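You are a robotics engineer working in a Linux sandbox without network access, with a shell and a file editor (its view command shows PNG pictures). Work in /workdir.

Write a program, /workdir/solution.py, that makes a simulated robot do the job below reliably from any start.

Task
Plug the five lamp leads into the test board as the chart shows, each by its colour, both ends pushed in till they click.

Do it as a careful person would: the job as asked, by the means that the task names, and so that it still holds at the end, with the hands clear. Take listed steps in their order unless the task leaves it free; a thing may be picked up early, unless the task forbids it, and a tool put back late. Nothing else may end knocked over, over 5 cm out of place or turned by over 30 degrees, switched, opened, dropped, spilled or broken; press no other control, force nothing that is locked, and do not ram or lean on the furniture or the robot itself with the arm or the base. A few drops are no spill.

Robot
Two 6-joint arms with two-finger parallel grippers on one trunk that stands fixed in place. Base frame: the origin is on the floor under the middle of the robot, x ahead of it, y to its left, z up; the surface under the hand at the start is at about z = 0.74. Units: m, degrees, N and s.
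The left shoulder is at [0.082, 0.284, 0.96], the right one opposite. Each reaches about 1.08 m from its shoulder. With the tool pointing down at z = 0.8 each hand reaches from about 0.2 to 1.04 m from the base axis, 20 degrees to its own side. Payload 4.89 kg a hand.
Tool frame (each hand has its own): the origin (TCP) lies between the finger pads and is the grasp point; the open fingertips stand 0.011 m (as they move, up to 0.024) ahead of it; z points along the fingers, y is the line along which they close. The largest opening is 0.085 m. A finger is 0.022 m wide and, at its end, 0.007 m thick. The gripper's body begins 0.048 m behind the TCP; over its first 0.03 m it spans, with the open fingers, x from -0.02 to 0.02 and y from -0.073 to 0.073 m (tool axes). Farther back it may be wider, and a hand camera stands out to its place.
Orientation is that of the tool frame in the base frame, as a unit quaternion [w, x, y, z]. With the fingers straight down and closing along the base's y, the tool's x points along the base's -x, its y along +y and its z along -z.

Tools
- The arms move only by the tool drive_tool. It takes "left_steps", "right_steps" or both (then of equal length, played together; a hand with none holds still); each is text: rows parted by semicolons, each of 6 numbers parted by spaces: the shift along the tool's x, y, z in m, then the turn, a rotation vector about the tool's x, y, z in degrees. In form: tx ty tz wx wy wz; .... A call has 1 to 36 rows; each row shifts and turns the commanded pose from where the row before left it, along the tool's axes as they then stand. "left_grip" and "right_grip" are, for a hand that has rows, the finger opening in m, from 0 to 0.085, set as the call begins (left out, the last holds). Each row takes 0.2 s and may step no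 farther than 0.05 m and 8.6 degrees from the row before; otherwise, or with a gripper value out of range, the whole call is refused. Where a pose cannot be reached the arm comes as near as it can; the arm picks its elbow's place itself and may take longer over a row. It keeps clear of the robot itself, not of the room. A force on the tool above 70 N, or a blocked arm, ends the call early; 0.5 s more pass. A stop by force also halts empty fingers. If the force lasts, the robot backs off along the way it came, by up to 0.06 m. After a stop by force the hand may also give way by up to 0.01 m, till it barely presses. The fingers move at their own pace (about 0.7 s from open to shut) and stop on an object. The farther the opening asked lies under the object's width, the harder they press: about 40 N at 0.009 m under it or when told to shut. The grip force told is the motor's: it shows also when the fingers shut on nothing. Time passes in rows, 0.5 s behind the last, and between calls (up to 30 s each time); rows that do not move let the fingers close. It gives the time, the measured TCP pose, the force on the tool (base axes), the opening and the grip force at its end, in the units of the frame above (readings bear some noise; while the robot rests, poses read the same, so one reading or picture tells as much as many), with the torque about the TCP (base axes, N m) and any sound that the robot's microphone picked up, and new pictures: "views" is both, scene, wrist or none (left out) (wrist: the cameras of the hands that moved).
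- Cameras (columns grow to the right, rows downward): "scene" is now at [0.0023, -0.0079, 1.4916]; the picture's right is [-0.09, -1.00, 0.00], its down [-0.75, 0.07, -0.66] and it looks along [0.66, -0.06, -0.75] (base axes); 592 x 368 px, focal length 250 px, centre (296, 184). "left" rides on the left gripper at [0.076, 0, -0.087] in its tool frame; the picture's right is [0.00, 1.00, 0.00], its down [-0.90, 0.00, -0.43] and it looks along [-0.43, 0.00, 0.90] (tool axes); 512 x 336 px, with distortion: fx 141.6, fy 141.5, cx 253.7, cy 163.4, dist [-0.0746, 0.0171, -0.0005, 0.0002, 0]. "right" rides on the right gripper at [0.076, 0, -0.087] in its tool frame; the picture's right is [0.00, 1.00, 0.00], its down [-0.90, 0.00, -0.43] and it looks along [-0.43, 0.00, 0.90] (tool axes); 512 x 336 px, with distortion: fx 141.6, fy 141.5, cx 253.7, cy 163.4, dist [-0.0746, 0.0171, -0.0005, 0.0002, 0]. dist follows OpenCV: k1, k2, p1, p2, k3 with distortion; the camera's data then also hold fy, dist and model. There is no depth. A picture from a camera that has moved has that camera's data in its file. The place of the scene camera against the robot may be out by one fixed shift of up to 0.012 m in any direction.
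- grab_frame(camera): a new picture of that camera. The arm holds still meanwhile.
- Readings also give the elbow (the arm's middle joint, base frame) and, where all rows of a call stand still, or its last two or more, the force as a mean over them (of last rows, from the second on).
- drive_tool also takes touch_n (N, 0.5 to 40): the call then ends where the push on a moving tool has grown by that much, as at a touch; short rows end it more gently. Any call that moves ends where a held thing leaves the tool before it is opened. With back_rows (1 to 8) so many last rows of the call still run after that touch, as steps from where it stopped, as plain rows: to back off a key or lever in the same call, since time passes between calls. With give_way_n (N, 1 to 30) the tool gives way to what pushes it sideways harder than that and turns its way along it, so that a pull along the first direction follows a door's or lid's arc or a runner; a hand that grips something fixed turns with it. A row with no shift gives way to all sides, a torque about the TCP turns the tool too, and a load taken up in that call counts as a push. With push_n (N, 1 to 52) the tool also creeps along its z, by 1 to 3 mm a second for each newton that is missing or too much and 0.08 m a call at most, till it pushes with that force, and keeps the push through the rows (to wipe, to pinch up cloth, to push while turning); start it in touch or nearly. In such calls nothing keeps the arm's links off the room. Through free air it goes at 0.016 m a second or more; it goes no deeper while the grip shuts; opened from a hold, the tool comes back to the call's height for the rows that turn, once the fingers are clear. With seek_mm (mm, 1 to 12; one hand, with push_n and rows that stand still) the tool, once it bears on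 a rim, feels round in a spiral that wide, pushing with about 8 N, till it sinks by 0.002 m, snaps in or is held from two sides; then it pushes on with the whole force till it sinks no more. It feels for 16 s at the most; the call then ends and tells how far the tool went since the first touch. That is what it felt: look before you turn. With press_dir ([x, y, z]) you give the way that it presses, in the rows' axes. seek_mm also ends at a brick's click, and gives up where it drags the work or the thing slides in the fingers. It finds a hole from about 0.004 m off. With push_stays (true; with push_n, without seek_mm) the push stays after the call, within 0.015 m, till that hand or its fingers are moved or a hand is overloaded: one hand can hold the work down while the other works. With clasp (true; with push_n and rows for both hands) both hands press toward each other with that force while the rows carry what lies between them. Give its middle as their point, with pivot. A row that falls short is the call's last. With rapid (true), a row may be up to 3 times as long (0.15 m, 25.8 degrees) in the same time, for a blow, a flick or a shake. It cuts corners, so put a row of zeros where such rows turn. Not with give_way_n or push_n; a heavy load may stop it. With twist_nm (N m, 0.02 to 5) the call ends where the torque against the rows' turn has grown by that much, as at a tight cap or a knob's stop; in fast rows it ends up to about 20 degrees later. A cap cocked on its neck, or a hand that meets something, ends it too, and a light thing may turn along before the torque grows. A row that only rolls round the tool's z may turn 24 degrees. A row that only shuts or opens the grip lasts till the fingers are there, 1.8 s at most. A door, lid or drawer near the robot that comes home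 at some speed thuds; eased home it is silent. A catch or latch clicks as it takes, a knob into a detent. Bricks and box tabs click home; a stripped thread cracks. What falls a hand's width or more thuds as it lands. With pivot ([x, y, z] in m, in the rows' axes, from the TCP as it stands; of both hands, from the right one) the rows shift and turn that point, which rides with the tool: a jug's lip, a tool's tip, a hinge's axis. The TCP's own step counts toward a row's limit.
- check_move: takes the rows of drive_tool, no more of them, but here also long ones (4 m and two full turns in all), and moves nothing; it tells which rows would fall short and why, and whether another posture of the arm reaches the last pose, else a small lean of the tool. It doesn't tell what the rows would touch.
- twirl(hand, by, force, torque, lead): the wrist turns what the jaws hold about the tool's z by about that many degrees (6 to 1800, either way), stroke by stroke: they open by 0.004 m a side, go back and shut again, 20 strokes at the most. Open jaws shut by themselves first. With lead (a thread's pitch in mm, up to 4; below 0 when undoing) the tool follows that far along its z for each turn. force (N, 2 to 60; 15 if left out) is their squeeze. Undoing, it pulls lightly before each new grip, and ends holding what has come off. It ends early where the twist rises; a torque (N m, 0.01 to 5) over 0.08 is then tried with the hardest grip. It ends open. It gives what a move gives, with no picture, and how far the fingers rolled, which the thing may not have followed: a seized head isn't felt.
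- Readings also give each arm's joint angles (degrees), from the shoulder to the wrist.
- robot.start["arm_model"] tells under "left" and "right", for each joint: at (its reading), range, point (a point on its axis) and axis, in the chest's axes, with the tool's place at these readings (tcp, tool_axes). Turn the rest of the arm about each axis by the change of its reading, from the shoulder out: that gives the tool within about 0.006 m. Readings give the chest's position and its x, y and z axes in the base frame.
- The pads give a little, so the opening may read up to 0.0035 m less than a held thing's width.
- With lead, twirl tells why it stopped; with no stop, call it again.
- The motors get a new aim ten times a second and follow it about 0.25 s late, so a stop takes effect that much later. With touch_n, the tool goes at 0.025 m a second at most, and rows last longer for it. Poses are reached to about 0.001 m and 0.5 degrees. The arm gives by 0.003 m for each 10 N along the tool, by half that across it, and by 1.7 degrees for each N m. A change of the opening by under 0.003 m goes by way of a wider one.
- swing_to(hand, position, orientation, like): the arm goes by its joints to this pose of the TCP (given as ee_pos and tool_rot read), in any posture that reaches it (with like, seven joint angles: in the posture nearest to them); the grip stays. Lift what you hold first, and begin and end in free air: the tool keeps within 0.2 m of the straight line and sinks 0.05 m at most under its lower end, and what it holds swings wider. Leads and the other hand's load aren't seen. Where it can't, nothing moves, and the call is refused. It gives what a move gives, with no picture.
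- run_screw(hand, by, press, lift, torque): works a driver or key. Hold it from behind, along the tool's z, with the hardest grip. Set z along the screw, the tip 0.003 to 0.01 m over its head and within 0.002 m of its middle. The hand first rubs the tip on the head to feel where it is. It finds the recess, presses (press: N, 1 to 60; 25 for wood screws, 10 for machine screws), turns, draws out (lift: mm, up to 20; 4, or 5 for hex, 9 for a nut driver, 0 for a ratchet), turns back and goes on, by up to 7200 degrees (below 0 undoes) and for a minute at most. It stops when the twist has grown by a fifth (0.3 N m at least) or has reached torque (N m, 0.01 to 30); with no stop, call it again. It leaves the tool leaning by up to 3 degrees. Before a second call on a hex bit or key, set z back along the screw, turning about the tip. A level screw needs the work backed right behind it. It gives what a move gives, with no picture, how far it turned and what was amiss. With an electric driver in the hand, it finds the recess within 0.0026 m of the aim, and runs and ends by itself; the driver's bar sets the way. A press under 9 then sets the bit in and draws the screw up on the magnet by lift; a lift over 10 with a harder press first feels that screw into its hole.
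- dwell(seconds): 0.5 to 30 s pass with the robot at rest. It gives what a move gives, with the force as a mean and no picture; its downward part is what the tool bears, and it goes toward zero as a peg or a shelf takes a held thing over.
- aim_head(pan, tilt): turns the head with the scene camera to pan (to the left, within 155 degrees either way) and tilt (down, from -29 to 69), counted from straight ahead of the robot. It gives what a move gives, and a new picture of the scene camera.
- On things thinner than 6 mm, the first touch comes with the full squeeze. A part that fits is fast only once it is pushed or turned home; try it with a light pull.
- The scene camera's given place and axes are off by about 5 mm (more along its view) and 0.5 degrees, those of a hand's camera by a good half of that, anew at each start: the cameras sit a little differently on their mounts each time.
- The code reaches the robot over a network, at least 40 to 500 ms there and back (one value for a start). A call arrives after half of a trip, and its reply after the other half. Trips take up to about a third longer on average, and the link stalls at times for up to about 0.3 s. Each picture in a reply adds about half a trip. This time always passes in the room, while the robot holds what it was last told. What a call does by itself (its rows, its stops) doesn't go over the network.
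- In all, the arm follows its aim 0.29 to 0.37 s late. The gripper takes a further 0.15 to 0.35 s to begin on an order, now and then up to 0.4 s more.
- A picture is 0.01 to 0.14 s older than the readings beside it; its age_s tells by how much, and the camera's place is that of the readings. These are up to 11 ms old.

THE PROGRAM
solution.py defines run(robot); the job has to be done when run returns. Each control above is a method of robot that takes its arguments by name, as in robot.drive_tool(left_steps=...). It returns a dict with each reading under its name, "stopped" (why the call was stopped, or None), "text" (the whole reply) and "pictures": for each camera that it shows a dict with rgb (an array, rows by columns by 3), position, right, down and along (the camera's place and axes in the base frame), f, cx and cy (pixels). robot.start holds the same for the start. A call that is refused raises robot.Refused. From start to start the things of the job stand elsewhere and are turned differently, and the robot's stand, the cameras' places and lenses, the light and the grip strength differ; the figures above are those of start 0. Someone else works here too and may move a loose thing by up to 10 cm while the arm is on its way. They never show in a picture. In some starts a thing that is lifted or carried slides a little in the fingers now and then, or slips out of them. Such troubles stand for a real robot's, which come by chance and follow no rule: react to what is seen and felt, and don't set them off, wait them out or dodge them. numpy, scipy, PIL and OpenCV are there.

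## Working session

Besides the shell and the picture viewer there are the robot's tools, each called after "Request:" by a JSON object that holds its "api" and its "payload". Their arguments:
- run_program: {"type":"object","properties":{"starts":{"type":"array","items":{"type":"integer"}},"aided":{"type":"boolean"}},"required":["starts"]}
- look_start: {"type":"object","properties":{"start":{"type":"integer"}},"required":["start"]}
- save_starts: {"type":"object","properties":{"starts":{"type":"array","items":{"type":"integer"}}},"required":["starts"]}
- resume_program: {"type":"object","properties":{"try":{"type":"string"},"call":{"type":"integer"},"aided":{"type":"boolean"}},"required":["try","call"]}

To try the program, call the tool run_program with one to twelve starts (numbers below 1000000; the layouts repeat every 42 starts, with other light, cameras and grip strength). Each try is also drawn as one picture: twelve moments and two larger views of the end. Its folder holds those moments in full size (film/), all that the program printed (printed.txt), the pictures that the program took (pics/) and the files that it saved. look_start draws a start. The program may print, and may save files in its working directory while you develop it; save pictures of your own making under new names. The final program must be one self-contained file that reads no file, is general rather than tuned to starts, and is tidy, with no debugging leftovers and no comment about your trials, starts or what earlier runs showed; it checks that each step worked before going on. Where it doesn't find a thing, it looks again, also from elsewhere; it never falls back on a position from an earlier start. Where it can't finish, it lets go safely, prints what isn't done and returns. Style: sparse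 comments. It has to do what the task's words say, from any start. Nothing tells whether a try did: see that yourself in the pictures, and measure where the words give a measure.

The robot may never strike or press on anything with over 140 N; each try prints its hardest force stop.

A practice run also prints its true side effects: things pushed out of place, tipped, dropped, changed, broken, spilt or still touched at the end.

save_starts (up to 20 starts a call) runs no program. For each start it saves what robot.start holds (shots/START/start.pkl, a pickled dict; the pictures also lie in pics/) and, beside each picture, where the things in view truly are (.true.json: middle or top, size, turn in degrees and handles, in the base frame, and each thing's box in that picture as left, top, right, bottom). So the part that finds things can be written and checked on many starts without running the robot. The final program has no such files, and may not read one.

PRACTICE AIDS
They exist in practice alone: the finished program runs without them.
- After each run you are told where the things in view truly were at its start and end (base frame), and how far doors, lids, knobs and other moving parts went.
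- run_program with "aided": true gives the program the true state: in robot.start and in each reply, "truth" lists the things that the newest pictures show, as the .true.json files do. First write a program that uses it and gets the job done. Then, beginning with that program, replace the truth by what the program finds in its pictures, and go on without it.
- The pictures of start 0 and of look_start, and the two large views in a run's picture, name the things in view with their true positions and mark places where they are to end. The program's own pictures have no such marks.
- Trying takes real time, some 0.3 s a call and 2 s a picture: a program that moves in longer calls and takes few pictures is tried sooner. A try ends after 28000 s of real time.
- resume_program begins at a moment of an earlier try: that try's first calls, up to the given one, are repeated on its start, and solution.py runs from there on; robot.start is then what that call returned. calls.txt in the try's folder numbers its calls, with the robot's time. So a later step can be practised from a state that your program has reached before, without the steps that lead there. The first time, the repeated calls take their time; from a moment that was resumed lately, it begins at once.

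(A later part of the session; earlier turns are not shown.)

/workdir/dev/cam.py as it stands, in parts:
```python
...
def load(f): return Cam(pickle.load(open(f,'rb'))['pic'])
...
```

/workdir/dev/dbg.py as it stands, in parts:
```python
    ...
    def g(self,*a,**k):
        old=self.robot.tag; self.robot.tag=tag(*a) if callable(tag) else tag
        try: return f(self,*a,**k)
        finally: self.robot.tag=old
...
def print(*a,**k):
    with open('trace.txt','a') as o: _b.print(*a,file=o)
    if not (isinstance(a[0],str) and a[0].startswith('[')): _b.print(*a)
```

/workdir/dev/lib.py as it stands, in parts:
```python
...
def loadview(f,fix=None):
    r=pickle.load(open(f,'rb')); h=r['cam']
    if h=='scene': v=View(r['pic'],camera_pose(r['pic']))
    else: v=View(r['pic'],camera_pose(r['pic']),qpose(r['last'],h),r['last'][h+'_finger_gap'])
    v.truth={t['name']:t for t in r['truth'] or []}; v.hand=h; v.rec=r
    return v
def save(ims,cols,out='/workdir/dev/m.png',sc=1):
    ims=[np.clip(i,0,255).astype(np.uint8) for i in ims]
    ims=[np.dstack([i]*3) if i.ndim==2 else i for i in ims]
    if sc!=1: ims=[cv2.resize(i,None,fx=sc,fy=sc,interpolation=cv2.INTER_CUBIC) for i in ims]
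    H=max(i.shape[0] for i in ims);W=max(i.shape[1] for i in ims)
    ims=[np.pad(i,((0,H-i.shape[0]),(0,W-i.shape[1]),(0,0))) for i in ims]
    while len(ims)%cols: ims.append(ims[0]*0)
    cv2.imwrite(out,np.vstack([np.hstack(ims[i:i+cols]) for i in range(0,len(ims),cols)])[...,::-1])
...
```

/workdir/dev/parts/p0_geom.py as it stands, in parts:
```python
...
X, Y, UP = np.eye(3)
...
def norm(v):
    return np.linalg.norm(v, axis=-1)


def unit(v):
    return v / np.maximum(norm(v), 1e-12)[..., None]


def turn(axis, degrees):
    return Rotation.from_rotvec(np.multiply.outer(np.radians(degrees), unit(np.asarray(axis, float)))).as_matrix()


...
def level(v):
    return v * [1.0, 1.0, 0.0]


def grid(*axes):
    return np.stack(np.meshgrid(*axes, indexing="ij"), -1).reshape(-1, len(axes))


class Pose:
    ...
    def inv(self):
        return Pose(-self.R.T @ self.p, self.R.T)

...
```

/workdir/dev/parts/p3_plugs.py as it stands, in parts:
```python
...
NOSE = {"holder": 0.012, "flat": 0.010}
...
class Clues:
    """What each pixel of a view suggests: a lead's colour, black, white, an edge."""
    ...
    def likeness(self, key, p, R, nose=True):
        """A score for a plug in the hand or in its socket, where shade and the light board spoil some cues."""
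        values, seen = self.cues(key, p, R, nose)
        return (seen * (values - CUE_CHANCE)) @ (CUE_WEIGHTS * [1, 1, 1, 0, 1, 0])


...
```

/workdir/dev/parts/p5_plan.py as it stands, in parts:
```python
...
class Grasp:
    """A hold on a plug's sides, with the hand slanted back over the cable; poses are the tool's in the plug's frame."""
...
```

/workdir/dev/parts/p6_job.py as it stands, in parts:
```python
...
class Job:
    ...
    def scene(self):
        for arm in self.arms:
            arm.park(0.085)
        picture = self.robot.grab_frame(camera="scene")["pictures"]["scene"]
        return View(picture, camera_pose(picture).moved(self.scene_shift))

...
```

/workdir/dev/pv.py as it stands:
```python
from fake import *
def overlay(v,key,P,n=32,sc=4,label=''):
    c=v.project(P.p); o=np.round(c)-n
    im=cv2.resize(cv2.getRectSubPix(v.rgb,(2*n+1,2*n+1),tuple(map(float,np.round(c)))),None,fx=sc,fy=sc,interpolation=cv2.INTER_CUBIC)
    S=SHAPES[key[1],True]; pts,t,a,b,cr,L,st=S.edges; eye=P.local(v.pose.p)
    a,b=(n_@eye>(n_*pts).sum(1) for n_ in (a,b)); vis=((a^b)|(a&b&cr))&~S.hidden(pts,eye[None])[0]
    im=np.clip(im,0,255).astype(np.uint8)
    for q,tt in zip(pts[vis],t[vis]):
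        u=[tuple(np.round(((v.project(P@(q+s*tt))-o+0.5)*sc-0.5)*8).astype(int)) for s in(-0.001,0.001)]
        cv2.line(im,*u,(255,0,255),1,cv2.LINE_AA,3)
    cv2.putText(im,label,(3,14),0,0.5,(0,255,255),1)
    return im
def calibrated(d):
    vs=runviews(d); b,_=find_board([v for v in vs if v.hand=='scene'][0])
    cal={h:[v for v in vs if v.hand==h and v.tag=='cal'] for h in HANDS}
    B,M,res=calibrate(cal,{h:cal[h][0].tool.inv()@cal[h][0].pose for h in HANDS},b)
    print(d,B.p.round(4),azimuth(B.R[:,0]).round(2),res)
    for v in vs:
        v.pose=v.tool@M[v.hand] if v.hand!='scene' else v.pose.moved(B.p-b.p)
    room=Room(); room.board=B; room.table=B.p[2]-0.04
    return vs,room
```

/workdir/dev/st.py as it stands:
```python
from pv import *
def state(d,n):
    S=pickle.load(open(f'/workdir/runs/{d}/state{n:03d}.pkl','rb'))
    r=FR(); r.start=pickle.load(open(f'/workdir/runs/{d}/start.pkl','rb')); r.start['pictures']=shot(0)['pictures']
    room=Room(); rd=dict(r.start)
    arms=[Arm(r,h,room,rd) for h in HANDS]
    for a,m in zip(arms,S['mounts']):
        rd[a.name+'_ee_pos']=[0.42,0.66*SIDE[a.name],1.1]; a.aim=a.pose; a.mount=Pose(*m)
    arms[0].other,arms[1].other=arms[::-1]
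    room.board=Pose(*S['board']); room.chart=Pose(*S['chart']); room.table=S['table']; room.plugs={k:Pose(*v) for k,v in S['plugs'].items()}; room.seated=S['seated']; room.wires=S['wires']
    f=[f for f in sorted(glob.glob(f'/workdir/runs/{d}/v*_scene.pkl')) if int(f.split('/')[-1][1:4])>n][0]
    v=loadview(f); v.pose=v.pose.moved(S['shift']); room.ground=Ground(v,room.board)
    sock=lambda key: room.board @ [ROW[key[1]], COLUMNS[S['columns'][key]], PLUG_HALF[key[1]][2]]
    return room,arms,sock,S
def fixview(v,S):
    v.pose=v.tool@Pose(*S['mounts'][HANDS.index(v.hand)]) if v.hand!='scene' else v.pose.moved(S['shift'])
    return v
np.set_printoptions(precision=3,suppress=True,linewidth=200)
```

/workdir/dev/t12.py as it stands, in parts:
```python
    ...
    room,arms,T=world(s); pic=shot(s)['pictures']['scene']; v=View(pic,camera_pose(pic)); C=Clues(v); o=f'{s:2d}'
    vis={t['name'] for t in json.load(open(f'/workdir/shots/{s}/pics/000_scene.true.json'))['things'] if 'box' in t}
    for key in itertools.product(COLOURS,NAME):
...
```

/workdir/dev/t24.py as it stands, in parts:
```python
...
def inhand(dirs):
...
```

```bash
cd /workdir; grep -n "blue_flat" runs/017_start2/log.txt | grep -v locate | cut -c1-200 | sed 's/J \[.*\]//' | head -24; grep -h "in hand" runs/015_start*/trace.txt | awk '{print $9}' | sort -n | tr '\n' ' '; echo; cat dev/t24.py
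```

```text
40:40 blue_flat drive_tool {'right_grip': 0.038} right rows 21 t 139.2 [0.5882, -0.1588, 0.811] F [0.6, 0.2, -0.3] gap 0.0384/0.1   
41:41 blue_flat grab_frame {'camera': 'right'}
42:42 blue_flat drive_tool {'touch_n': 10} right rows 4 t 142.0 [0.5886, -0.1583, 0.7816] F [-0.7, -0.2, -0.6] gap 0.0384/0.0   
43:43 blue_flat drive_tool {'touch_n': 10} right rows 5 t 143.7 [0.5887, -0.1594, 0.7675] F [0.4, -0.1, 0.6] gap 0.0384/0.1   
44:44 blue_flat drive_tool {'right_grip': 0.0} right rows 5 t 145.9 [0.5887, -0.1594, 0.7675] F [0.3, -0.1, 0.5] gap 0.0221/33.0   
45:45 blue_flat drive_tool {} right rows 5 t 147.6 [0.5893, -0.1596, 0.8111] F [0.7, -0.3, -0.5] gap 0.0221/32.9   
46:46 blue_flat drive_tool {} right rows 17 t 151.7 [0.7423, -0.1946, 1.0085] F [1.1, 0.4, -0.5] gap 0.0221/33.3   
47:47 blue_flat drive_tool {} right rows 5 t 153.3 [0.7917, -0.2072, 1.0381] F [0.2, 1.0, -0.4] gap 0.0221/32.7   
48:48 blue_flat drive_tool {} right rows 14 t 156.8 [0.6376, -0.3286, 1.0381] F [-0.4, -0.7, -0.2] gap 0.0221/32.4   
49:49 blue_flat drive_tool {} right rows 5 t 158.4 [0.6381, -0.3269, 0.9693] F [0.4, 0.1, 0.7] gap 0.0221/32.6   
50:50 blue_flat drive_tool {} right rows 13 t 161.7 [0.6626, -0.179, 0.867] F [-0.1, 0.2, -0.2] gap 0.0221/32.2   
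51:51 blue_flat drive_tool {} right rows 25 t 167.4 [0.6679, -0.1506, 0.8458] F [0.5, -0.1, -0.2] gap 0.0221/32.2   
52:52 blue_flat grab_frame {'camera': 'right'}
53:53 blue_flat drive_tool {'touch_n': 10} right rows 4 t 169.2 [0.667, -0.1498, 0.8314] F [0.6, 0.6, -0.5] gap 0.0221/32.5   
54:54 blue_flat drive_tool {'touch_n': 10} right rows 4 t 170.6 [0.6669, -0.149, 0.8206] F [0.3, -0.4, -0.6] gap 0.0221/32.5   
55:55 blue_flat grab_frame {'camera': 'right'}
56:56 blue_flat drive_tool {'push_n': 20, 'seek_mm': 5, 'press_dir': [0.766044443118978, -1.7472565418885154e-17, 0.6427876096865394]} right rows 2 t 187.2 [0.6668, -0.1559, 0.8057] F [-0.8, -0.4, -0.
57:57 blue_flat grab_frame {'camera': 'right'}
58:58 blue_flat drive_tool {} right rows 5 t 189.0 [0.6685, -0.1554, 0.8043] F [-1.2, -1.6, 5.9] gap 0.0001/24.1   
59:59 blue_flat grab_frame {'camera': 'right'}
60:60 blue_flat drive_tool {} right rows 5 t 190.7 [0.6703, -0.1555, 0.8048] F [0.6, 0.9, 6.6] gap 0.0001/23.4   
61:61 blue_flat grab_frame {'camera': 'right'}
62:62 blue_flat drive_tool {} right rows 4 t 192.3 [0.6721, -0.1553, 0.8054] F [0.8, 0.4, 3.5] gap 0.0001/23.7   
63:63 blue_flat grab_frame {'camera': 'right'}
0.23 0.298 0.442 0.493 0.503 0.504 0.504 0.508 0.51 0.511 0.518 0.518 0.52 0.524 0.531 0.534 0.537 0.54 0.542 0.542 0.542 0.544 0.546 0.549 0.551 0.555 0.556 0.557 0.558 0.559 0.561 0.565 0.571 0.572 0.572 0.573 0.574 0.575 0.579 0.579 0.582 0.583 0.583 0.584 0.587 0.589 0.589 0.592 0.594 0.598 0.598 0.6 0.601 0.601 0.602 0.602 0.603 0.604 0.604 0.605 0.605 0.605 0.605 0.607 0.609 0.61 0.61 0.61 0.61 0.611 0.612 0.613 0.613 0.613 0.613 0.614 0.614 0.615 0.615 0.615 0.615 0.618 0.618 0.618 0.62 0.621 0.622 0.622 0.622 0.622 0.623 0.625 0.625 0.626 0.626 0.627 0.628 0.628 0.628 0.629 0.629 0.629 0.629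 0.63 0.63 0.63 0.63 0.631 0.631 0.632 0.632 0.633 0.634 0.635 0.637 0.637 0.637 0.639 0.64 0.642 0.644 0.645 0.647 0.651 0.652 0.653 0.654 0.655 0.658 0.658 0.66 0.664 0.67 0.67 0.673 0.677 0.677 0.678 0.679 0.684 0.691 0.693 0.693 0.715 
from st import *
import re
def inhand(dirs):
    out=[]
    for d in dirs:
        d=d.split('/')[-1]
        L=open(f'/workdir/runs/{d}/trace.txt').read().split('\n'); plan=None
        S=pickle.load(open(sorted(glob.glob(f'/workdir/runs/{d}/state*.pkl'))[0],'rb'))
        for i,l in enumerate(L):
            m=re.search(r'PLAN (\w+) (\w+) .* (left|right) roll (\S+) slant (\d+) cam (\S+) c(\d+)',l)
            if m: plan=m.groups(); k=0
            m=re.match(r'\[(\d+) .*in hand .*\] (\S+)$',l)
            if m:
                n=int(m.group(1)); v=fixview(loadview(glob.glob(f'/workdir/runs/{d}/v{n:03d}_*.pkl')[0]),S)
                key=plan[:2]; t=v.truth.get(key[0]+NAME[key[1]]); k+=1
                c=int(plan[6])-(7 if plan[5]=='-1' else 0)-(4 if key[1]=='flat' and int(plan[3])%180 else 0)
                out.append(dict(d=d,n=n,v=v,key=key,t=t,roll=int(plan[3]),slant=int(plan[4]),cam=int(plan[5]),c=c,k=k,est=float(m.group(2)),next=L[i+1],S=S))
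    return out
if __name__=='__main__':
    R=inhand(sorted(glob.glob('/workdir/runs/015_*')))
    pickle.dump([{k:x for k,x in r.items() if k!='v'} for r in R],open('inhand.pk','wb'))
    for kind in ('holder','flat'):
      for r in R:
        if r['key'][1]!=kind or r['k']>1 or not r['t']: continue
        g=Grasp(kind,r['roll'],r['slant'],r['cam'],0,0,0.008); E=r['v'].tool@g.held.inv()
        e=r['v'].tool.R.T@(np.array(r['t']['centre'])-E@[0,0,NOSE[kind]/2])
        lean=unit(level(-r['v'].tool.R[:,2])); dd=np.array(r['t']['centre'])-E@[0,0,NOSE[kind]/2]
        m=re.search(r'push (\S+) \[(.*?)\]',r['next']); off=np.array(m.group(2).split(),float) if m else np.zeros(3)
        print(r['d'][9:],r['n'],r['key'][0],r['slant'],r['cam'],r['c'],'est %.1f true %s'%(r['est'],r['t'].get('tilt')),'d_lean %.1f dz %.1f'%(dd@lean*1e3,dd[2]*1e3),m and m.group(1),'off %.1f'%(off@lean*1e3))
```

```bash
cd /workdir/dev; cat st.py; cat vv.py; cat > t25.py <<'EOF'
from st import *
from t24 import inhand
def prof(v,key,g):
    cl=Clues(v); E=v.tool@g.held.inv(); tool=v.tool.R; out=[]
    for a in (-30,-22,-15,-8,0,8,15,22,30):
        R=turn(tool[:,1],a)@E.R
        x=grid(np.arange(-0.009,0.0091,0.0005),[0],np.arange(-0.009,0.0091,0.0005))
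        s=cl.likeness(key,E.p+x@tool.T,np.tile(R,(len(x),1,1)))
        out.append(s.max())
    return np.array(out)
S=pickle.load(open(sorted(glob.glob('/workdir/runs/017_start2/state*.pkl'))[0],'rb'))
v=fixview(loadview('/workdir/runs/017_start2/v052_right.pkl'),S)
print('23deg',prof(v,('blue','flat'),Grasp('flat',0,50,1,0,0,0.008)).round(2))
R=inhand(sorted(glob.glob('/workdir/runs/015_*')))
for r in R:
    if r['k']>1 or not r['t']: continue
    p=prof(r['v'],r['key'],Grasp(r['key'][1],r['roll'],r['slant'],r['cam'],0,0,0.008))
    if r['t'].get('tilt',0)>5 or p.max()-p[4]>0.04: print(r['d'][9:],r['n'],*r['key'],r['slant'],r['cam'],'true',r['t'].get('tilt'),(p-p[4]).round(2),p[4].round(2))
EOF
python t25.py
```

```text
from pv import *
def state(d,n):
    S=pickle.load(open(f'/workdir/runs/{d}/state{n:03d}.pkl','rb'))
    r=FR(); r.start=pickle.load(open(f'/workdir/runs/{d}/start.pkl','rb')); r.start['pictures']=shot(0)['pictures']
    room=Room(); rd=dict(r.start)
    arms=[Arm(r,h,room,rd) for h in HANDS]
    for a,m in zip(arms,S['mounts']):
        rd[a.name+'_ee_pos']=[0.42,0.66*SIDE[a.name],1.1]; a.aim=a.pose; a.mount=Pose(*m)
    arms[0].other,arms[1].other=arms[::-1]
    room.board=Pose(*S['board']); room.chart=Pose(*S['chart']); room.table=S['table']; room.plugs={k:Pose(*v) for k,v in S['plugs'].items()}; room.seated=S['seated']; room.wires=S['wires']
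    f=[f for f in sorted(glob.glob(f'/workdir/runs/{d}/v*_scene.pkl')) if int(f.split('/')[-1][1:4])>n][0]
    v=loadview(f); v.pose=v.pose.moved(S['shift']); room.ground=Ground(v,room.board)
    sock=lambda key: room.board @ [ROW[key[1]], COLUMNS[S['columns'][key]], PLUG_HALF[key[1]][2]]
    return room,arms,sock,S
def fixview(v,S):
    v.pose=v.tool@Pose(*S['mounts'][HANDS.index(v.hand)]) if v.hand!='scene' else v.pose.moved(S['shift'])
    return v
np.set_printoptions(precision=3,suppress=True,linewidth=200)
from lib import *
# vv.py cols scale run:n,n,n run:n ...
ims=[]; sc=float(sys.argv[2])
for a in sys.argv[3:]:
    d,ns=a.split(':')
    for n in ns.split(','):
        v=loadview(glob.glob(f'/workdir/runs/{d}/v{int(n):03d}_*.pkl')[0]); im=v.rgb
        if v.hand=='scene':
            S=pickle.load(open(sorted(glob.glob(f'/workdir/runs/{d}/state*.pkl'))[0],'rb')); c=v.project(S['board'][0]).astype(int)
            im=cv2.resize(np.pad(im,((200,200),(200,200),(0,0)))[c[1]+200-75:c[1]+200+60,c[0]+200-88:c[0]+200+88],None,fx=2,fy=2,interpolation=cv2.INTER_CUBIC)
        else: im=im[:270,80:432]
        im=cv2.resize(np.clip(im,0,255).astype(np.uint8),None,fx=sc,fy=sc,interpolation=cv2.INTER_CUBIC); cv2.putText(im,d[4:]+' '+n+' '+v.rec['tag'],(4,16),0,0.5,(255,0,255),2); ims.append(im)
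save(ims,int(sys.argv[1]))
23deg [0.49 0.45 0.43 0.49 0.52 0.5  0.44 0.42 0.45]
1 171 green holder 45 1 true 6 [-0.17 -0.13 -0.1  -0.06  0.   -0.   -0.05 -0.09 -0.08] 0.62
1 305 red holder 35 1 true 1 [-0.01 -0.01  0.   -0.    0.    0.03  0.06  0.01  0.01] 0.49
12 76 blue holder 35 1 true 2 [-0.1  -0.1  -0.04 -0.04  0.    0.06  0.05  0.   -0.07] 0.56
12 198 green flat 35 1 true 7 [-0.06 -0.04 -0.05 -0.04  0.   -0.03 -0.08 -0.08 -0.15] 0.61
12 335 red holder 35 1 true 1 [-0.1  -0.1  -0.09 -0.03  0.    0.02  0.06  0.02 -0.04] 0.57
12 385 red holder 35 1 true 1 [-0.12 -0.12 -0.06 -0.02  0.    0.04  0.02 -0.03 -0.06] 0.59
14 53 blue flat 50 1 true 9 [-0.01 -0.03 -0.03 -0.01  0.   -0.01 -0.07 -0.1  -0.11] 0.57
14 75 blue holder 35 1 true 1 [-0.08 -0.01 -0.02 -0.    0.    0.07  0.05 -0.   -0.07] 0.53
14 159 black holder 35 1 true 5 [-0.04 -0.03 -0.03 -0.01  0.    0.04  0.05  0.03 -0.02] 0.63
19 52 blue flat 55 1 true 11 [-0.11 -0.1  -0.05 -0.02  0.   -0.05 -0.11 -0.16 -0.13] 0.61
19 112 black flat 30 1 true 6 [-0.03 -0.02 -0.01  0.    0.    0.01 -0.02 -0.01 -0.05] 0.63
19 170 black holder 35 1 true 6 [-0.07 -0.08 -0.08 -0.04  0.    0.03  0.03 -0.   -0.04] 0.67
19 302 yellow holder 35 1 true 0 [-0.19 -0.19 -0.12 -0.05  0.    0.05  0.04 -0.02 -0.09] 0.61
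2 76 blue holder 40 1 true 10 [-0.07 -0.05 -0.01  0.01  0.    0.02 -0.02 -0.07 -0.11] 0.56
2 258 yellow holder 40 1 true 4 [-0.12 -0.11 -0.06 -0.03  0.    0.04  0.03 -0.01 -0.04] 0.57
29 416 blue holder 40 1 true 84 [ 0.06  0.07  0.04  0.01  0.   -0.01 -0.01  0.    0.02] 0.3
40 177 green holder 35 1 true 4 [-0.1  -0.06 -0.05 -0.02  0.    0.04  0.05  0.01 -0.04] 0.54
40 323 yellow holder 40 1 true 6 [-0.17 -0.11 -0.05 -0.02  0.    0.01 -0.02 -0.06 -0.1 ] 0.65
41 75 blue holder 35 1 true 11 [-0.09 -0.06 -0.06 -0.04  0.    0.05  0.05  0.   -0.05] 0.53
6 168 green holder 35 1 true 1 [-0.14 -0.1  -0.07 -0.03  0.    0.04  0.06  0.02 -0.04] 0.5
6 214 yellow holder 35 1 true 6 [-0.18 -0.14 -0.08 -0.03  0.    0.01  0.02 -0.03 -0.09] 0.56
9 161 green flat 30 1 true 8 [-0.09 -0.05 -0.05 -0.01  0.    0.02 -0.03 -0.08 -0.15] 0.64
9 231 yellow holder 40 1 true 1 [-0.18 -0.13 -0.08 -0.05  0.    0.05  0.   -0.04 -0.06] 0.61
```

```bash
cd /workdir/dev; cat > t26.py <<'EOF'
from lib import *
ims=[]
for d,n in (('017_start2',52),('017_start2',55),('017_start2',57),('015_start2',52),('015_start2',53),('015_start2',51),('015_start14',53),('015_start19',52)):
    f=glob.glob(f'/workdir/runs/{d}/v{n:03d}_*.pkl')
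    if not f: continue
    im=loadview(f[0]).rgb[110:260,180:330]
    im=cv2.resize(np.clip(im,0,255).astype(np.uint8),None,fx=2.6,fy=2.6,interpolation=cv2.INTER_CUBIC); cv2.putText(im,d+' %d'%n,(4,16),0,0.5,(255,0,255),2); ims.append(im)
save(ims,3)
EOF
python t26.py
```

```text
(no output)
```

View /workdir/dev/m.png

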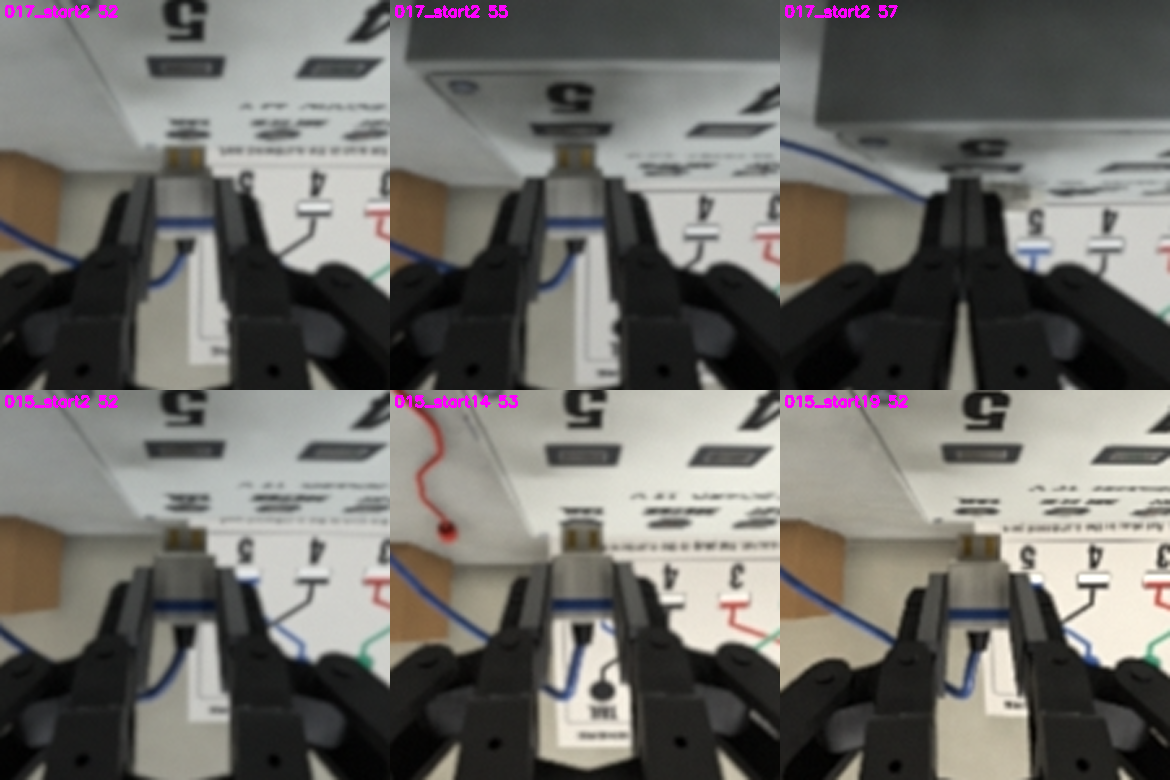

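```bash
cd /workdir/dev; cat tl.py; cat > t27.py <<'EOF'
from lib import *
import re
for d in sorted(glob.glob('/workdir/runs/015_*')):
    H={}
    for f in sorted(glob.glob(d+'/v*.pkl')):
        r=pickle.load(open(f,'rb')); n=int(f.split('/')[-1][1:4])
        for t in r['truth'] or []:
            if 'plug' in t['name'] and 0.784<t['centre'][2]<0.7935 and t.get('tilt',0)<15:
                h=H.setdefault(t['name'],[]); z=round(t['centre'][2]*1000)-780
                if not h or h[-1][1]!=z: h.append((n,z,t.get('tilt',0),t.get('foot_top_z')))
    print(d[-7:],' | '.join(k[:3]+k.split()[1][0]+' '+','.join('%d:%d'%x[:2] for x in h[:5]) for k,h in H.items() if len(h)>1 or h[0][1]>(6 if 'holder' in k else 7)))
print(t)
EOF
python t27.py
```

```text
import sys,glob,pickle,numpy as np
# timeline of true plug places near the board
for d in sys.argv[1:]:
    print('==',d); last={}
    for f in sorted(glob.glob(f'/workdir/runs/{d}/v*.pkl'),key=lambda f:int(f.split('/')[-1][1:].split('_')[0])):
        r=pickle.load(open(f,'rb'))
        for t in r['truth'] or []:
            if 'plug' in t['name']:
                c=np.array(t['centre']); p=last.get(t['name'])
                if p is not None and 0.78<p[0][2]<0.795 and np.abs(c-p[0]).max()>0.0012:
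                    print(t['name'],p[1],p[0],'->',f.split('/')[-1],r['tag'],c)
                last[t['name']]=(c,f.split('/')[-1])
_start1 blub 61:8 | bluh 83:7 | blah 131:7 | greh 190:7,345:6 | yelb 214:8 | redh 313:7
start12 blub 61:8 | bluh 83:7 | blah 181:8,440:6 | greb 205:7,220:8 | greh 227:7,427:6 | redh 396:7
start14 blub 60:8 | bluh 118:7 | blah 170:7 | redb 288:8
start19 blub 59:8 | blah 181:7 | redh 411:7
_start2 bluh 90:7 | blah 142:8 | greh 219:8
start29 bluh 82:7,327:6
start39 blah 162:7
start40 greb 162:8 | greh 234:7 | redh 415:7
start41 
_start5 bluh 91:7 | blab 127:7,250:9 | blah 217:7,250:8
_start6 greh 175:7,314:6,331:7 | yelb 199:8 | yelh 225:7 | redh 286:7
_start9 bluh 82:7 | blah 130:7 | greh 192:7,316:6,345:7 | yelh 238:7,345:6,447:8 | redh 286:6,447:7
{'name': 'coiled holder lead', 'centre': [0.67, -0.75, 0.749], 'size': [0.048, 0.047, 0.018], 'yaw': -60.0, 'tilt': 0, 'foot_top_z': [0.74, 0.758]}
```

```bash
cd /workdir/runs; sh() { awk -v a=$2 -v b=$3 '$1>=a && $1<=b' $1/log.txt | sed "s/J \[[^]]*\]//; s/'press_dir': \[[^]]*\]//; s/stopped in row[^:]*://" | cut -c1-190; echo; }; sh 015_start12 172 181; sh 015_start2 134 142; sh 015_start2 211 219; sh 015_start41 74 82; sh 015_start1 77 83
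```

```text
172 black_holder drive_tool {'touch_n': 10} right rows 4 t 626.4 [0.8433, -0.1198, 0.8324] F [0.0, 0.1, 0.1] gap 0.02/37.5   
173 black_holder drive_tool {'touch_n': 10} right rows 4 t 628.2 [0.8446, -0.1168, 0.8213] F [-0.4, 0.3, -0.8] gap 0.02/37.8   
174 black_holder drive_tool {, 'push_n': 20, 'seek_mm': 5} right rows 2 t 637.7 [0.8457, -0.1219, 0.8091] F [0.3, 0.2, 0.3] gap 0.0195/38.0   it sank and bears again, or is held from two sid
175 black_holder drive_tool {, 'push_n': 35} right rows 8 t 640.3 [0.846, -0.1218, 0.8054] F [-9.2, -1.5, 33.9] gap 0.0195/38.1   snap
176 black_holder drive_tool {'right_grip': 0.031} right rows 4 t 643.3 [0.8459, -0.1216, 0.8055] F [-0.5, -0.5, -0.5] gap 0.0313/0.0   
177 black_holder drive_tool {'touch_n': 4} right rows 10 t 644.8 [0.8473, -0.1246, 0.804] F [0.3, -0.5, 0.4] gap 0.0313/0.1   the force on the tool changed by as much as was asked; the comma
178 black_holder drive_tool {} right rows 2 t 646.2 [0.8453, -0.1215, 0.8048] F [0.7, 0.1, 0.3] gap 0.0313/0.0   
179 black_holder drive_tool {'touch_n': 4} right rows 9 t 651.6 [0.8465, -0.1205, 0.9098] F [-0.9, 0.8, 0.8] gap 0.0313/0.0   
180 scene drive_tool {'right_grip': 0.085} right rows 20 t 656.6 [0.4186, -0.6602, 1.0958] F [0.2, 0.1, -0.2] gap 0.0853/0.0   
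181 scene grab_frame {'camera': 'scene'}

134 black_holder drive_tool {, 'push_n': 20, 'seek_mm': 5} right rows 2 t 400.6 [0.8006, -0.1684, 0.8078] F [-0.8, 0.6, 2.6] gap 0.0195/33.0   it sank and bears again, or is held from two si
135 black_holder drive_tool {, 'push_n': 35} right rows 8 t 402.8 [0.8008, -0.1681, 0.8045] F [-8.1, 0.8, 35.6] gap 0.0192/33.0   snap
136 black_holder drive_tool {'right_grip': 0.031} right rows 4 t 405.9 [0.8006, -0.1679, 0.8047] F [0.0, 0.2, 0.2] gap 0.0308/0.1   
137 black_holder drive_tool {'touch_n': 4} right rows 10 t 407.0 [0.8006, -0.1683, 0.8042] F [-0.4, 0.3, 0.6] gap 0.0308/0.1   the force on the tool changed by as much as was asked; the comm
138 black_holder drive_tool {} right rows 2 t 408.0 [0.801, -0.1681, 0.8041] F [-1.2, -1.5, 7.0] gap 0.0308/0.2   
139 black_holder drive_tool {'touch_n': 4} right rows 9 t 413.1 [0.8006, -0.1669, 0.8975] F [0.4, -0.1, 0.0] gap 0.0308/0.1   
140 black_holder drive_tool {'touch_n': 4} right rows 2 t 414.5 [0.8008, -0.1681, 0.9099] F [0.2, -0.5, 0.2] gap 0.0308/0.0   
141 scene drive_tool {'right_grip': 0.085} right rows 19 t 419.0 [0.4176, -0.6596, 1.0975] F [0.8, 0.0, 0.3] gap 0.0853/0.0   
142 scene grab_frame {'camera': 'scene'}

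211 green_holder drive_tool {} left rows 2 t 605.4 [0.8012, -0.0121, 0.8033] F [0.7, 0.2, 9.1] gap 0.0312/0.4   
212 green_holder drive_tool {'touch_n': 4} left rows 9 t 610.5 [0.7985, -0.0138, 0.8945] F [-0.2, -0.9, -1.2] gap 0.0312/0.1   
213 green_holder drive_tool {'touch_n': 4} left rows 3 t 611.8 [0.8003, -0.0129, 0.9006] F [-1.0, -0.2, -1.9] gap 0.0312/0.1   the force on the tool changed by as much as was asked; the comm
214 green_holder drive_tool {} left rows 3 t 613.1 [0.8006, -0.0121, 0.8817] F [-0.1, -0.7, 0.3] gap 0.0312/0.0   
215 green_holder drive_tool {'touch_n': 4} left rows 6 t 615.5 [0.7847, -0.0399, 0.8937] F [-0.3, 0.6, -2.8] gap 0.0312/0.1   the force on the tool changed by as much as was asked; the comma
216 green_holder drive_tool {} left rows 4 t 616.9 [0.7942, -0.0223, 0.8856] F [-0.1, -0.2, 0.6] gap 0.0312/0.1   
217 green_holder drive_tool {'touch_n': 4} left rows 6 t 620.4 [0.8146, 0.0117, 0.9098] F [0.1, -0.2, 0.8] gap 0.0312/0.0   
218 scene drive_tool {'left_grip': 0.085} left rows 22 t 625.5 [0.4191, 0.6608, 1.1024] F [-0.1, -0.2, -0.5] gap 0.085/0.0   
219 scene grab_frame {'camera': 'scene'}

74 blue_holder drive_tool {'touch_n': 6} right rows 11 t 245.6 [0.7514, -0.0489, 0.8486] F [1.0, 0.1, 0.5] gap 0.0198/33.3   
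75 blue_holder grab_frame {'camera': 'right'}
76 blue_holder drive_tool {'touch_n': 10} right rows 4 t 248.2 [0.7544, -0.0544, 0.8317] F [0.2, 0.8, -0.4] gap 0.0198/33.6   
77 blue_holder drive_tool {'touch_n': 10} right rows 4 t 249.9 [0.7554, -0.0542, 0.8215] F [-0.3, -0.5, -0.5] gap 0.0198/33.7   
78 blue_holder drive_tool {, 'push_n': 20, 'seek_mm': 5} right rows 2 t 254.7 [0.7562, -0.0559, 0.8053] F [-1.6, 0.5, 2.4] gap 0.0193/33.6   it sank and bears again, or is held from two side
79 blue_holder drive_tool {'right_grip': 0.031} right rows 4 t 256.8 [0.7569, -0.0559, 0.8054] F [0.2, -0.5, -0.6] gap 0.0312/0.0   
80 blue_holder drive_tool {'touch_n': 4} right rows 9 t 262.1 [0.7569, -0.0554, 0.9103] F [0.2, 0.0, 1.0] gap 0.0312/0.1   
81 scene drive_tool {'right_grip': 0.085} right rows 20 t 267.0 [0.4186, -0.661, 1.1008] F [-0.4, -0.5, -0.4] gap 0.0853/0.1   
82 scene grab_frame {'camera': 'scene'}

77 blue_holder drive_tool {'touch_n': 10} right rows 4 t 252.2 [0.845, -0.1572, 0.8322] F [-0.7, 0.3, -0.4] gap 0.0193/32.8   
78 blue_holder drive_tool {'touch_n': 10} right rows 4 t 253.8 [0.8447, -0.1575, 0.8221] F [0.1, 0.4, 0.0] gap 0.0193/32.5   
79 blue_holder drive_tool {, 'push_n': 20, 'seek_mm': 5} right rows 2 t 258.5 [0.8447, -0.1567, 0.8056] F [-0.3, -0.1, 1.9] gap 0.0193/33.3   it sank and bears again, or is held from two sid
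80 blue_holder drive_tool {'right_grip': 0.031} right rows 4 t 260.5 [0.8447, -0.1567, 0.8045] F [-0.2, -0.4, -0.6] gap 0.031/0.1   
81 blue_holder drive_tool {'touch_n': 4} right rows 10 t 266.2 [0.8531, -0.1852, 0.9093] F [0.2, 0.8, -0.3] gap 0.031/0.0   
82 scene drive_tool {'right_grip': 0.085} right rows 19 t 270.8 [0.4192, -0.6594, 1.0983] F [-0.1, -0.9, 0.2] gap 0.0853/0.1   
83 scene grab_frame {'camera': 'scene'}
```

```bash
cd /workdir/dev; cat > t28.py <<'EOF'
from st import *
from t24 import inhand
R=inhand(sorted(glob.glob('/workdir/runs/015_*')))
rows=[]
for r in R:
    if r['k']>1 or not r['t'] or r['t'].get('tilt',0)>30: continue
    key=r['key']; v=r['v']; g=Grasp(key[1],r['roll'],r['slant'],r['cam'],0,0.003*(r['c']>=6 and r['c'] in (6,10)),0.008)
    cl=Clues(v); E=v.tool@g.held.inv(); lean=unit(level(-v.tool.R[:,2]))
    x=grid(np.arange(-0.009,0.0091,0.0005),np.arange(-0.009,0.0091,0.0005))
    s=cl.likeness(key,E.p+x[:,:1]*lean+x[:,1:]*UP,np.tile(E.R,(len(x),1,1)))
    dd=np.array(r['t']['centre'])-E@[0,0,NOSE[key[1]]/2]
    rows.append((key[1],r['cam'],dd@lean,dd[2],x,s,r['t'].get('tilt',0)))
pickle.dump(rows,open('ih2.pk','wb'))
for kind in ('flat','holder'):
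  for cam in (1,-1):
    Q=[q for q in rows if q[0]==kind and q[1]==cam]
    if not Q: continue
    T=np.array([q[2:4] for q in Q])*1e3
    print(kind,cam,len(Q),'true mean',T.mean(0),'sd',T.std(0),'max',np.abs(T).max(0))
    for w in (0.003,0.01,0.02,0.04):
        Es=np.array([q[4][np.argmax(q[5]-w*norm(q[4]/0.0025))] for q in Q])*1e3
        print('   w',w,'err mean',(Es-T).mean(0),'sd',(Es-T).std(0),'max',np.abs(Es-T).max(0))
EOF
python t28.py
```

```text
flat 1 61 true mean [0.034 0.413] sd [1.297 1.206] max [5.779 6.458]
   w 0.003 err mean [-4.845 -1.88 ] sd [2.403 1.257] max [9.229 4.839]
   w 0.01 err mean [-2.755 -1.405] sd [2.364 0.986] max [8.171 3.981]
   w 0.02 err mean [-0.927 -0.979] sd [1.645 0.668] max [5.779 2.481]
   w 0.04 err mean [-0.214 -0.847] sd [1.371 0.575] max [5.779 1.881]
holder 1 66 true mean [-0.082  0.372] sd [1.018 1.197] max [2.928 4.409]
   w 0.003 err mean [-2.047 -0.781] sd [2.478 1.11 ] max [8.883 3.375]
   w 0.01 err mean [-1.153 -0.456] sd [1.975 0.917] max [8.437 3.25 ]
   w 0.02 err mean [-0.532 -0.251] sd [1.169 0.676] max [3.401 2.395]
   w 0.04 err mean [-0.161 -0.122] sd [1.044 0.643] max [2.928 2.395]
holder -1 4 true mean [-0.068  1.531] sd [0.864 1.369] max [1.237 3.336]
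   w 0.003 err mean [ 0.318 -1.406] sd [0.521 5.782] max [ 0.842 10.275]
   w 0.01 err mean [ 0.443 -0.281] sd [0.416 4.157] max [0.842 5.775]
   w 0.02 err mean [ 0.443 -1.906] sd [0.416 2.812] max [0.842 5.775]
   w 0.04 err mean [ 0.568 -0.906] sd [0.41 1.78] max [0.842 3.336]
```

```bash
cd /workdir/runs; grep -c "pop" 015_start*/log.txt; grep -h "pop" 015_start*/log.txt | sed "s/J \[[^]]*\]//" | cut -c1-150; for s in 1 2 12 14 19 39 40 41 6 9 29; do echo -n "$s: "; grep "inspect" 015_start$s/trace.txt | head -22 | python -c "
import sys,re
o=[]
for l in sys.stdin:
    m=re.search(r\"\('(\w+)', '(\w+)'\) \[(.*)\] (\S+)\",l)
    s=max([float(x) for x in m.group(3).split()] or [0])
    o.append('%s%s %.2f/%.1f'%(m.group(1)[:3],m.group(2)[0],s,float(m.group(4))))
print(' '.join(o))"; done; cd ../dev; python - <<'EOF'
import pickle,numpy as np
rows=pickle.load(open('ih2.pk','rb'))
for kind in ('flat','holder'):
  for cam in (1,-1):
    Q=[q for q in rows if q[0]==kind and q[1]==cam]
    if not Q: continue
    T=np.array([q[3] for q in Q])*1e3
    for w in (0,3,8):
        E=[];M=[]
        for q in Q:
            k=np.abs(q[4][:,0])<1e-6; z=q[4][k,1]; s=q[5][k]-w*np.abs(z); E.append(z[s.argmax()]*1e3); M.append(s.max())
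        e=np.array(E)-T; print(kind,cam,w,e.mean().round(2),e.std().round(2),np.abs(e).max().round(1),np.sort(M)[:4].round(2))
EOF
```

```text
015_start1/log.txt:1
015_start12/log.txt:0
015_start14/log.txt:0
015_start19/log.txt:0
015_start2/log.txt:1
015_start29/log.txt:2
015_start39/log.txt:0
015_start40/log.txt:0
015_start41/log.txt:0
015_start5/log.txt:1
015_start6/log.txt:0
015_start9/log.txt:1
181 green_holder drive_tool {} left rows 9 t 566.3 [0.8445, -0.0658, 0.8285] F [-0.5, 0.1, 0.4] gap 0.0197/32.5   pop
268 yellow_holder drive_tool {} left rows 9 t 770.0 [0.7961, 0.043, 0.8338] F [-0.4, 0.0, 0.9] gap 0.0192/32.8   pop
411 blue_holder drive_tool {} right rows 5 t 1243.0 [0.6447, -0.13, 0.8529] F [0.7, -1.2, 0.1] gap 0.0207/30.0   pop
443 blue_holder drive_tool {'touch_n': 6} right rows 9 t 1393.1 [0.5373, -0.3992, 0.8068] F [-0.4, 1.0, -0.4] gap 0.021/30.0   pop
245 green_flat drive_tool {} left rows 25 t 691.1 [0.6665, 0.1281, 1.068] F [0.5, -0.2, -0.1] gap 0.0223/20.1   pop
445 locate_yellow_holder drive_tool {} left rows 22 t 1377.2 [0.4181, 0.6627, 1.0995] F [0.5, 0.4, 0.3] gap 0.0848/0.1   pop
1: blaf 0.62/-1.4 blah 0.61/-1.1 bluf 0.60/-1.5 bluh 0.55/1.3 bluh 0.55/1.3 bluh 0.61/0.6 gref 0.59/-1.3 greh 0.62/1.5 greh 0.62/1.5 greh 0.62/1.5 redf 0.56/-1.1 redh 0.64/0.8 yelf 0.63/1.7 yelf 0.61/0.1 yelh 0.62/-0.4 blaf 0.62/-1.2 blah 0.62/-0.1 bluf 0.62/-1.3 bluh 0.61/1.3 bluh 0.61/1.3 bluh 0.63/0.5 gref 0.60/-0.8
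2: blaf 0.58/-1.4 blah 0.63/-0.7 bluf 0.49/-1.8 bluh 0.51/-0.8 gref 0.46/0.4 gref 0.62/-0.7 greh 0.62/0.9 redf 0.50/-0.8 redh 0.41/-1.0 yelf 0.01/0.6 yelf 0.60/-0.2 yelh 0.67/1.0
12: blaf 0.62/-1.3 blah 0.65/1.9 blah 0.65/1.9 blah 0.65/1.5 bluf 0.59/-0.2 bluh 0.66/0.8 gref 0.63/-0.5 greh 0.51/1.6 greh 0.51/1.6 greh 0.51/1.6 redf 0.60/-0.9 redh 0.65/0.4 yelf 0.43/0.4 yelf 0.56/-1.0 yelh 0.60/-0.3 blaf 0.60/-0.9 blah 0.65/-3.1 bluf 0.62/-0.4 bluh 0.54/-0.6 gref 0.58/-0.5 greh 0.48/1.1 redf 0.59/-1.3
14: blaf 0.60/-1.4 blah 0.63/-1.3 bluf 0.48/-2.1 bluh 0.54/1.6 bluh 0.54/1.6 bluh 0.59/0.0 gref 0.51/-1.5 greh 0.60/-0.2 redf 0.56/-0.2 redh 0.65/-0.6 yelf 0.43/-1.5 yelh 0.59/-1.0
19: blaf 0.61/-0.6 blah 0.66/-1.6 bluf 0.53/0.0 bluh 0.51/-1.9 gref 0.51/-1.0 greh 0.60/0.9 redf 0.61/-1.1 redh 0.62/0.2 yelf 0.00/-2.6 yelf 0.59/-0.6 yelh 0.62/-1.0
39: blaf 0.62/-1.2 blah 0.68/-1.3 bluf 0.63/-1.3 bluh 0.59/1.2 bluh 0.59/1.2 bluh 0.63/-1.8 gref 0.52/-0.8 greh 0.52/0.2 redf 0.58/-1.0 redh 0.64/-1.1 yelf 0.53/-0.1 yelh 0.59/-0.9
40: blaf 0.60/-1.5 blah 0.69/-1.6 bluf 0.56/-1.9 bluh 0.53/1.3 bluh 0.53/1.3 bluh 0.60/-1.3 gref 0.52/-0.9 greh 0.60/1.2 redf 0.58/-1.3 redh 0.65/0.7 yelf 0.52/-1.6 yelh 0.62/-0.6
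41: blaf 0.61/-1.5 blah 0.66/-1.2 bluf 0.62/-1.7 bluh 0.57/0.1 gref 0.55/-1.5 greh 0.59/0.6 redf 0.59/-1.2 redh 0.65/0.4 yelf 0.02/2.5 yelf 0.60/-0.1 yelh 0.61/-1.2
6: blaf 0.61/-1.4 blah 0.67/-2.0 bluf 0.55/-2.0 bluh 0.57/0.8 gref 0.64/-1.6 greh 0.59/1.4 greh 0.59/1.4 greh 0.59/1.4 redf 0.62/-1.3 redh 0.65/-0.2 yelf 0.50/0.3 yelf 0.59/-0.2 yelh 0.63/0.8
9: blaf 0.60/-1.7 blah 0.66/-0.7 bluf 0.65/-1.1 bluh 0.57/2.1 bluh 0.57/2.1 bluh 0.62/-1.3 gref 0.51/-0.6 greh 0.58/1.6 greh 0.58/1.6 greh 0.58/1.6 redf 0.60/-0.6 redh 0.63/-0.1 yelf 0.52/-0.9 yelh 0.61/1.0 blaf 0.62/-1.2 blah 0.67/0.1 bluf 0.62/-0.8 bluh 0.57/1.6 bluh 0.57/1.6 bluh 0.60/0.8 gref 0.57/-1.1 greh 0.59/-0.1
29: blaf 0.62/-1.5 blah 0.64/-1.3 bluf 0.59/-1.4 bluh 0.54/1.9 bluh 0.54/1.9 bluh 0.56/1.2 gref 0.50/-1.8 greh 0.51/1.1 redf 0.60/-1.3 redh 0.63/-0.2 yelf 0.49/-1.6 yelh 0.61/-0.8 blaf 0.61/-1.6 blah 0.65/-1.4 bluf 0.12/5.5 bluf 0.12/5.5 bluf 0.12/5.5 bluh 0.65/-1.2 gref 0.52/-1.5 greh 0.48/-1.0 redf 0.60/-1.4 redh 0.63/-0.8
flat 1 0 -0.83 0.57 2.0 [0.48 0.54 0.56 0.56]
flat 1 3 -0.81 0.57 1.9 [0.48 0.54 0.56 0.56]
flat 1 8 -0.78 0.56 1.9 [0.48 0.53 0.56 0.56]
holder 1 0 -0.05 0.65 2.4 [0.49 0.5  0.51 0.51]
holder 1 3 -0.08 0.66 2.4 [0.48 0.49 0.51 0.51]
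holder 1 8 -0.07 0.66 2.4 [0.48 0.49 0.5  0.5 ]
holder -1 0 -1.66 5.53 9.7 [0.45 0.48 0.48 0.54]
holder -1 3 -1.53 5.49 9.7 [0.43 0.45 0.48 0.53]
holder -1 8 -2.78 2.35 6.2 [0.42 0.42 0.48 0.52]
```

```bash
cd /workdir; ls shots | tr '\n' ' '; ls shots/5 shots/5/pics; python - <<'EOF'
import json,glob
t=json.load(open(glob.glob('/workdir/shots/5/pics/*scene.true.json')[0]))
t=t if isinstance(t,list) else t.get('things',t)
for x in t:
    if 'black' in x['name'] or 'green' in x['name']: print(json.dumps(x)[:700])
EOF
cat dev/sc.py; cat dev/lib.py
```

```text
0 1 10 11 12 13 14 15 16 17 18 19 2 20 21 22 23 24 25 26 27 28 29 3 30 31 32 33 34 35 36 37 38 39 4 40 41 42 43 44 45 5 6 7 8 9 shots/5:
pics
start.pkl

shots/5/pics:
000_left.json
000_left.png
000_left.true.json
000_right.json
000_right.png
000_right.true.json
000_scene.json
000_scene.png
000_scene.true.json
{"name": "green lamp lead", "centre": [0.747, 0.302, 0.751], "corners": [[0.874, 0.307, 0.75], [0.874, 0.307, 0.75], [0.623, 0.294, 0.748], [0.623, 0.294, 0.748]], "top_z": 0.76, "box": [210, 164, 223, 214]}
{"name": "green holder plug", "centre": [0.899, 0.309, 0.75], "size": [0.019, 0.019, 0.036], "yaw": -87.0, "tilt": 90, "foot_top_z": [0.74, 0.759], "box": [220, 156, 226, 164]}
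{"name": "green banded flat plug", "centre": [0.599, 0.293, 0.748], "size": [0.022, 0.015, 0.034], "yaw": -87.0, "tilt": 90, "foot_top_z": [0.74, 0.755], "box": [205, 214, 214, 226]}
{"name": "black lamp lead", "centre": [0.806, 0.278, 0.744], "corners": [[0.931, 0.261, 0.75], [0.682, 0.295, 0.747], [0.682, 0.295, 0.747], [0.931, 0.261, 0.75]], "top_z": 0.75, "box": [215, 155, 237, 201]}
{"name": "black holder plug", "centre": [0.956, 0.257, 0.75], "size": [0.019, 0.019, 0.036], "yaw": -98.0, "tilt": 90, "foot_top_z": [0.74, 0.759], "box": [235, 147, 241, 156]}
{"name": "black banded flat plug", "centre": [0.658, 0.298, 0.747], "size": [0.022, 0.015, 0.034], "yaw": -98.0, "tilt": 90, "foot_top_z": [0.74, 0.755], "box": [208, 201, 217, 212]}
from lib import *
# sc.py cols run:n,n  (wide scene crops)
ims=[]
for a in sys.argv[2:]:
    d,ns=a.split(':')
    S=pickle.load(open(sorted(glob.glob(f'/workdir/runs/{d}/state*.pkl'))[0],'rb'))
    fs=sorted(glob.glob(f'/workdir/runs/{d}/v*_scene.pkl')); N=[int(f.split('/')[-1][1:].split('_')[0]) for f in fs]
    for n in ns.split(','):
        k=min([i for i in range(len(N)) if N[i]>=int(n)]+[len(N)-1]); v=loadview(fs[k]); c=v.project(S['board'][0]).astype(int)
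        im=cv2.resize(np.pad(v.rgb,((200,200),(200,200),(0,0)))[c[1]+200-50:c[1]+200+75,c[0]+200-140:c[0]+200+140],None,fx=2.4,fy=2.4,interpolation=cv2.INTER_CUBIC)
        im=np.clip(im,0,255).astype(np.uint8); cv2.putText(im,d[4:]+' %d'%N[k],(4,16),0,0.5,(255,0,255),2); ims.append(im)
save(ims,int(sys.argv[1]))
import glob,pickle,sys,os,time
for _f in sorted(glob.glob('/workdir/dev/parts/p*.py')): exec(compile(open(_f).read(),_f,'exec'))
def shot(s): return pickle.load(open(f'/workdir/shots/{s}/start.pkl','rb'))
def qpose(l,h):
    q=l[h+'_tool_rot']; return Pose(l[h+'_ee_pos'],Rotation.from_quat([*q[1:],q[0]]).as_matrix())
def loadview(f,fix=None):
    r=pickle.load(open(f,'rb')); h=r['cam']
    if h=='scene': v=View(r['pic'],camera_pose(r['pic']))
    else: v=View(r['pic'],camera_pose(r['pic']),qpose(r['last'],h),r['last'][h+'_finger_gap'])
    v.truth={t['name']:t for t in r['truth'] or []}; v.hand=h; v.rec=r
    return v
def save(ims,cols,out='/workdir/dev/m.png',sc=1):
    ims=[np.clip(i,0,255).astype(np.uint8) for i in ims]
    ims=[np.dstack([i]*3) if i.ndim==2 else i for i in ims]
    if sc!=1: ims=[cv2.resize(i,None,fx=sc,fy=sc,interpolation=cv2.INTER_CUBIC) for i in ims]
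    H=max(i.shape[0] for i in ims);W=max(i.shape[1] for i in ims)
    ims=[np.pad(i,((0,H-i.shape[0]),(0,W-i.shape[1]),(0,0))) for i in ims]
    while len(ims)%cols: ims.append(ims[0]*0)
    cv2.imwrite(out,np.vstack([np.hstack(ims[i:i+cols]) for i in range(0,len(ims),cols)])[...,::-1])
def runviews(d,tag=None,fix=None):
    out=[]
    for f in sorted(glob.glob(f'/workdir/runs/{d}/v*.pkl')):
        if tag is None or pickle.load(open(f,'rb'))['tag'].startswith(tag):
            v=loadview(f,fix); v.tag=v.rec['tag']; v.file=f; out.append(v)
    return out
```

```bash
cd /workdir/dev; cat > t29.py <<'EOF'
import json,glob,numpy as np,itertools,cv2
C=("red","yellow","green","blue","black"); BGR=dict(red=(0,0,220),yellow=(0,190,220),green=(60,160,0),blue=(220,80,0),black=(0,0,0))
ims=[]
for s in range(42):
    t=json.load(open(f'/workdir/shots/{s}/pics/000_scene.true.json'))
    t=t if isinstance(t,list) else t.get('things',t); T={x['name']:x for x in t}
    try: L={c:(np.array(T[c+' banded flat plug']['centre']),np.array(T[c+' holder plug']['centre'])) for c in C}
    except KeyError as e: print(s,'missing',e); continue
    o=[]
    for a,b in itertools.combinations(C,2):
        ta=np.linspace(-0.05,1.05,111); A=L[a][0]+ta[:,None]*(L[a][1]-L[a][0]); B=L[b][0]+ta[:,None]*(L[b][1]-L[b][0])
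        D=np.linalg.norm((A[:,None]-B)[...,:2],axis=2); i,j=np.unravel_index(D.argmin(),D.shape)
        if D.min()<0.016: o.append('%s(%.2f,z%.0f)/%s(%.2f,z%.0f) d%.0f'%(a,ta[i],T[a+' lamp lead']['top_z']*1e3-740,b,ta[j],T[b+' lamp lead']['top_z']*1e3-740,D.min()*1e3))
    print(s,' ; '.join(o))
    B=[x for x in t if 'board' in x['name']][0]['centre']
    im=np.full((150,230,3),235,np.uint8); px=lambda p:(int(115-(p[1]-B[1])*230),int(90-(p[0]-B[0])*230))
    cv2.rectangle(im,px([B[0]+.1,B[1]+.16]),px([B[0]-.1,B[1]-.16]),(150,150,150),1)
    for c in C:
        cv2.line(im,px(L[c][0]),px(L[c][1]),BGR[c],1,16); cv2.circle(im,px(L[c][1]),3,BGR[c],-1,16); cv2.circle(im,px(L[c][0]),3,BGR[c],1,16)
    cv2.putText(im,str(s),(100,20),0,0.5,(255,0,255),1); im[-1]=0; im[:,-1]=0; ims.append(im)
while len(ims)%6: ims.append(ims[0]*0)
cv2.imwrite('m.png',np.vstack([np.hstack(ims[i:i+6]) for i in range(0,len(ims),6)]))
EOF
python t29.py
```

```text
0 Traceback (most recent call last):
  File "/workdir/dev/t29.py", line 15, in <module>
    B=[x for x in t if 'board' in x['name']][0]['centre']
      ~~~~~~~~~~~~~~~~~~~~~~~~~~~~~~~~~~~~~~^^^
IndexError: list index out of range
```

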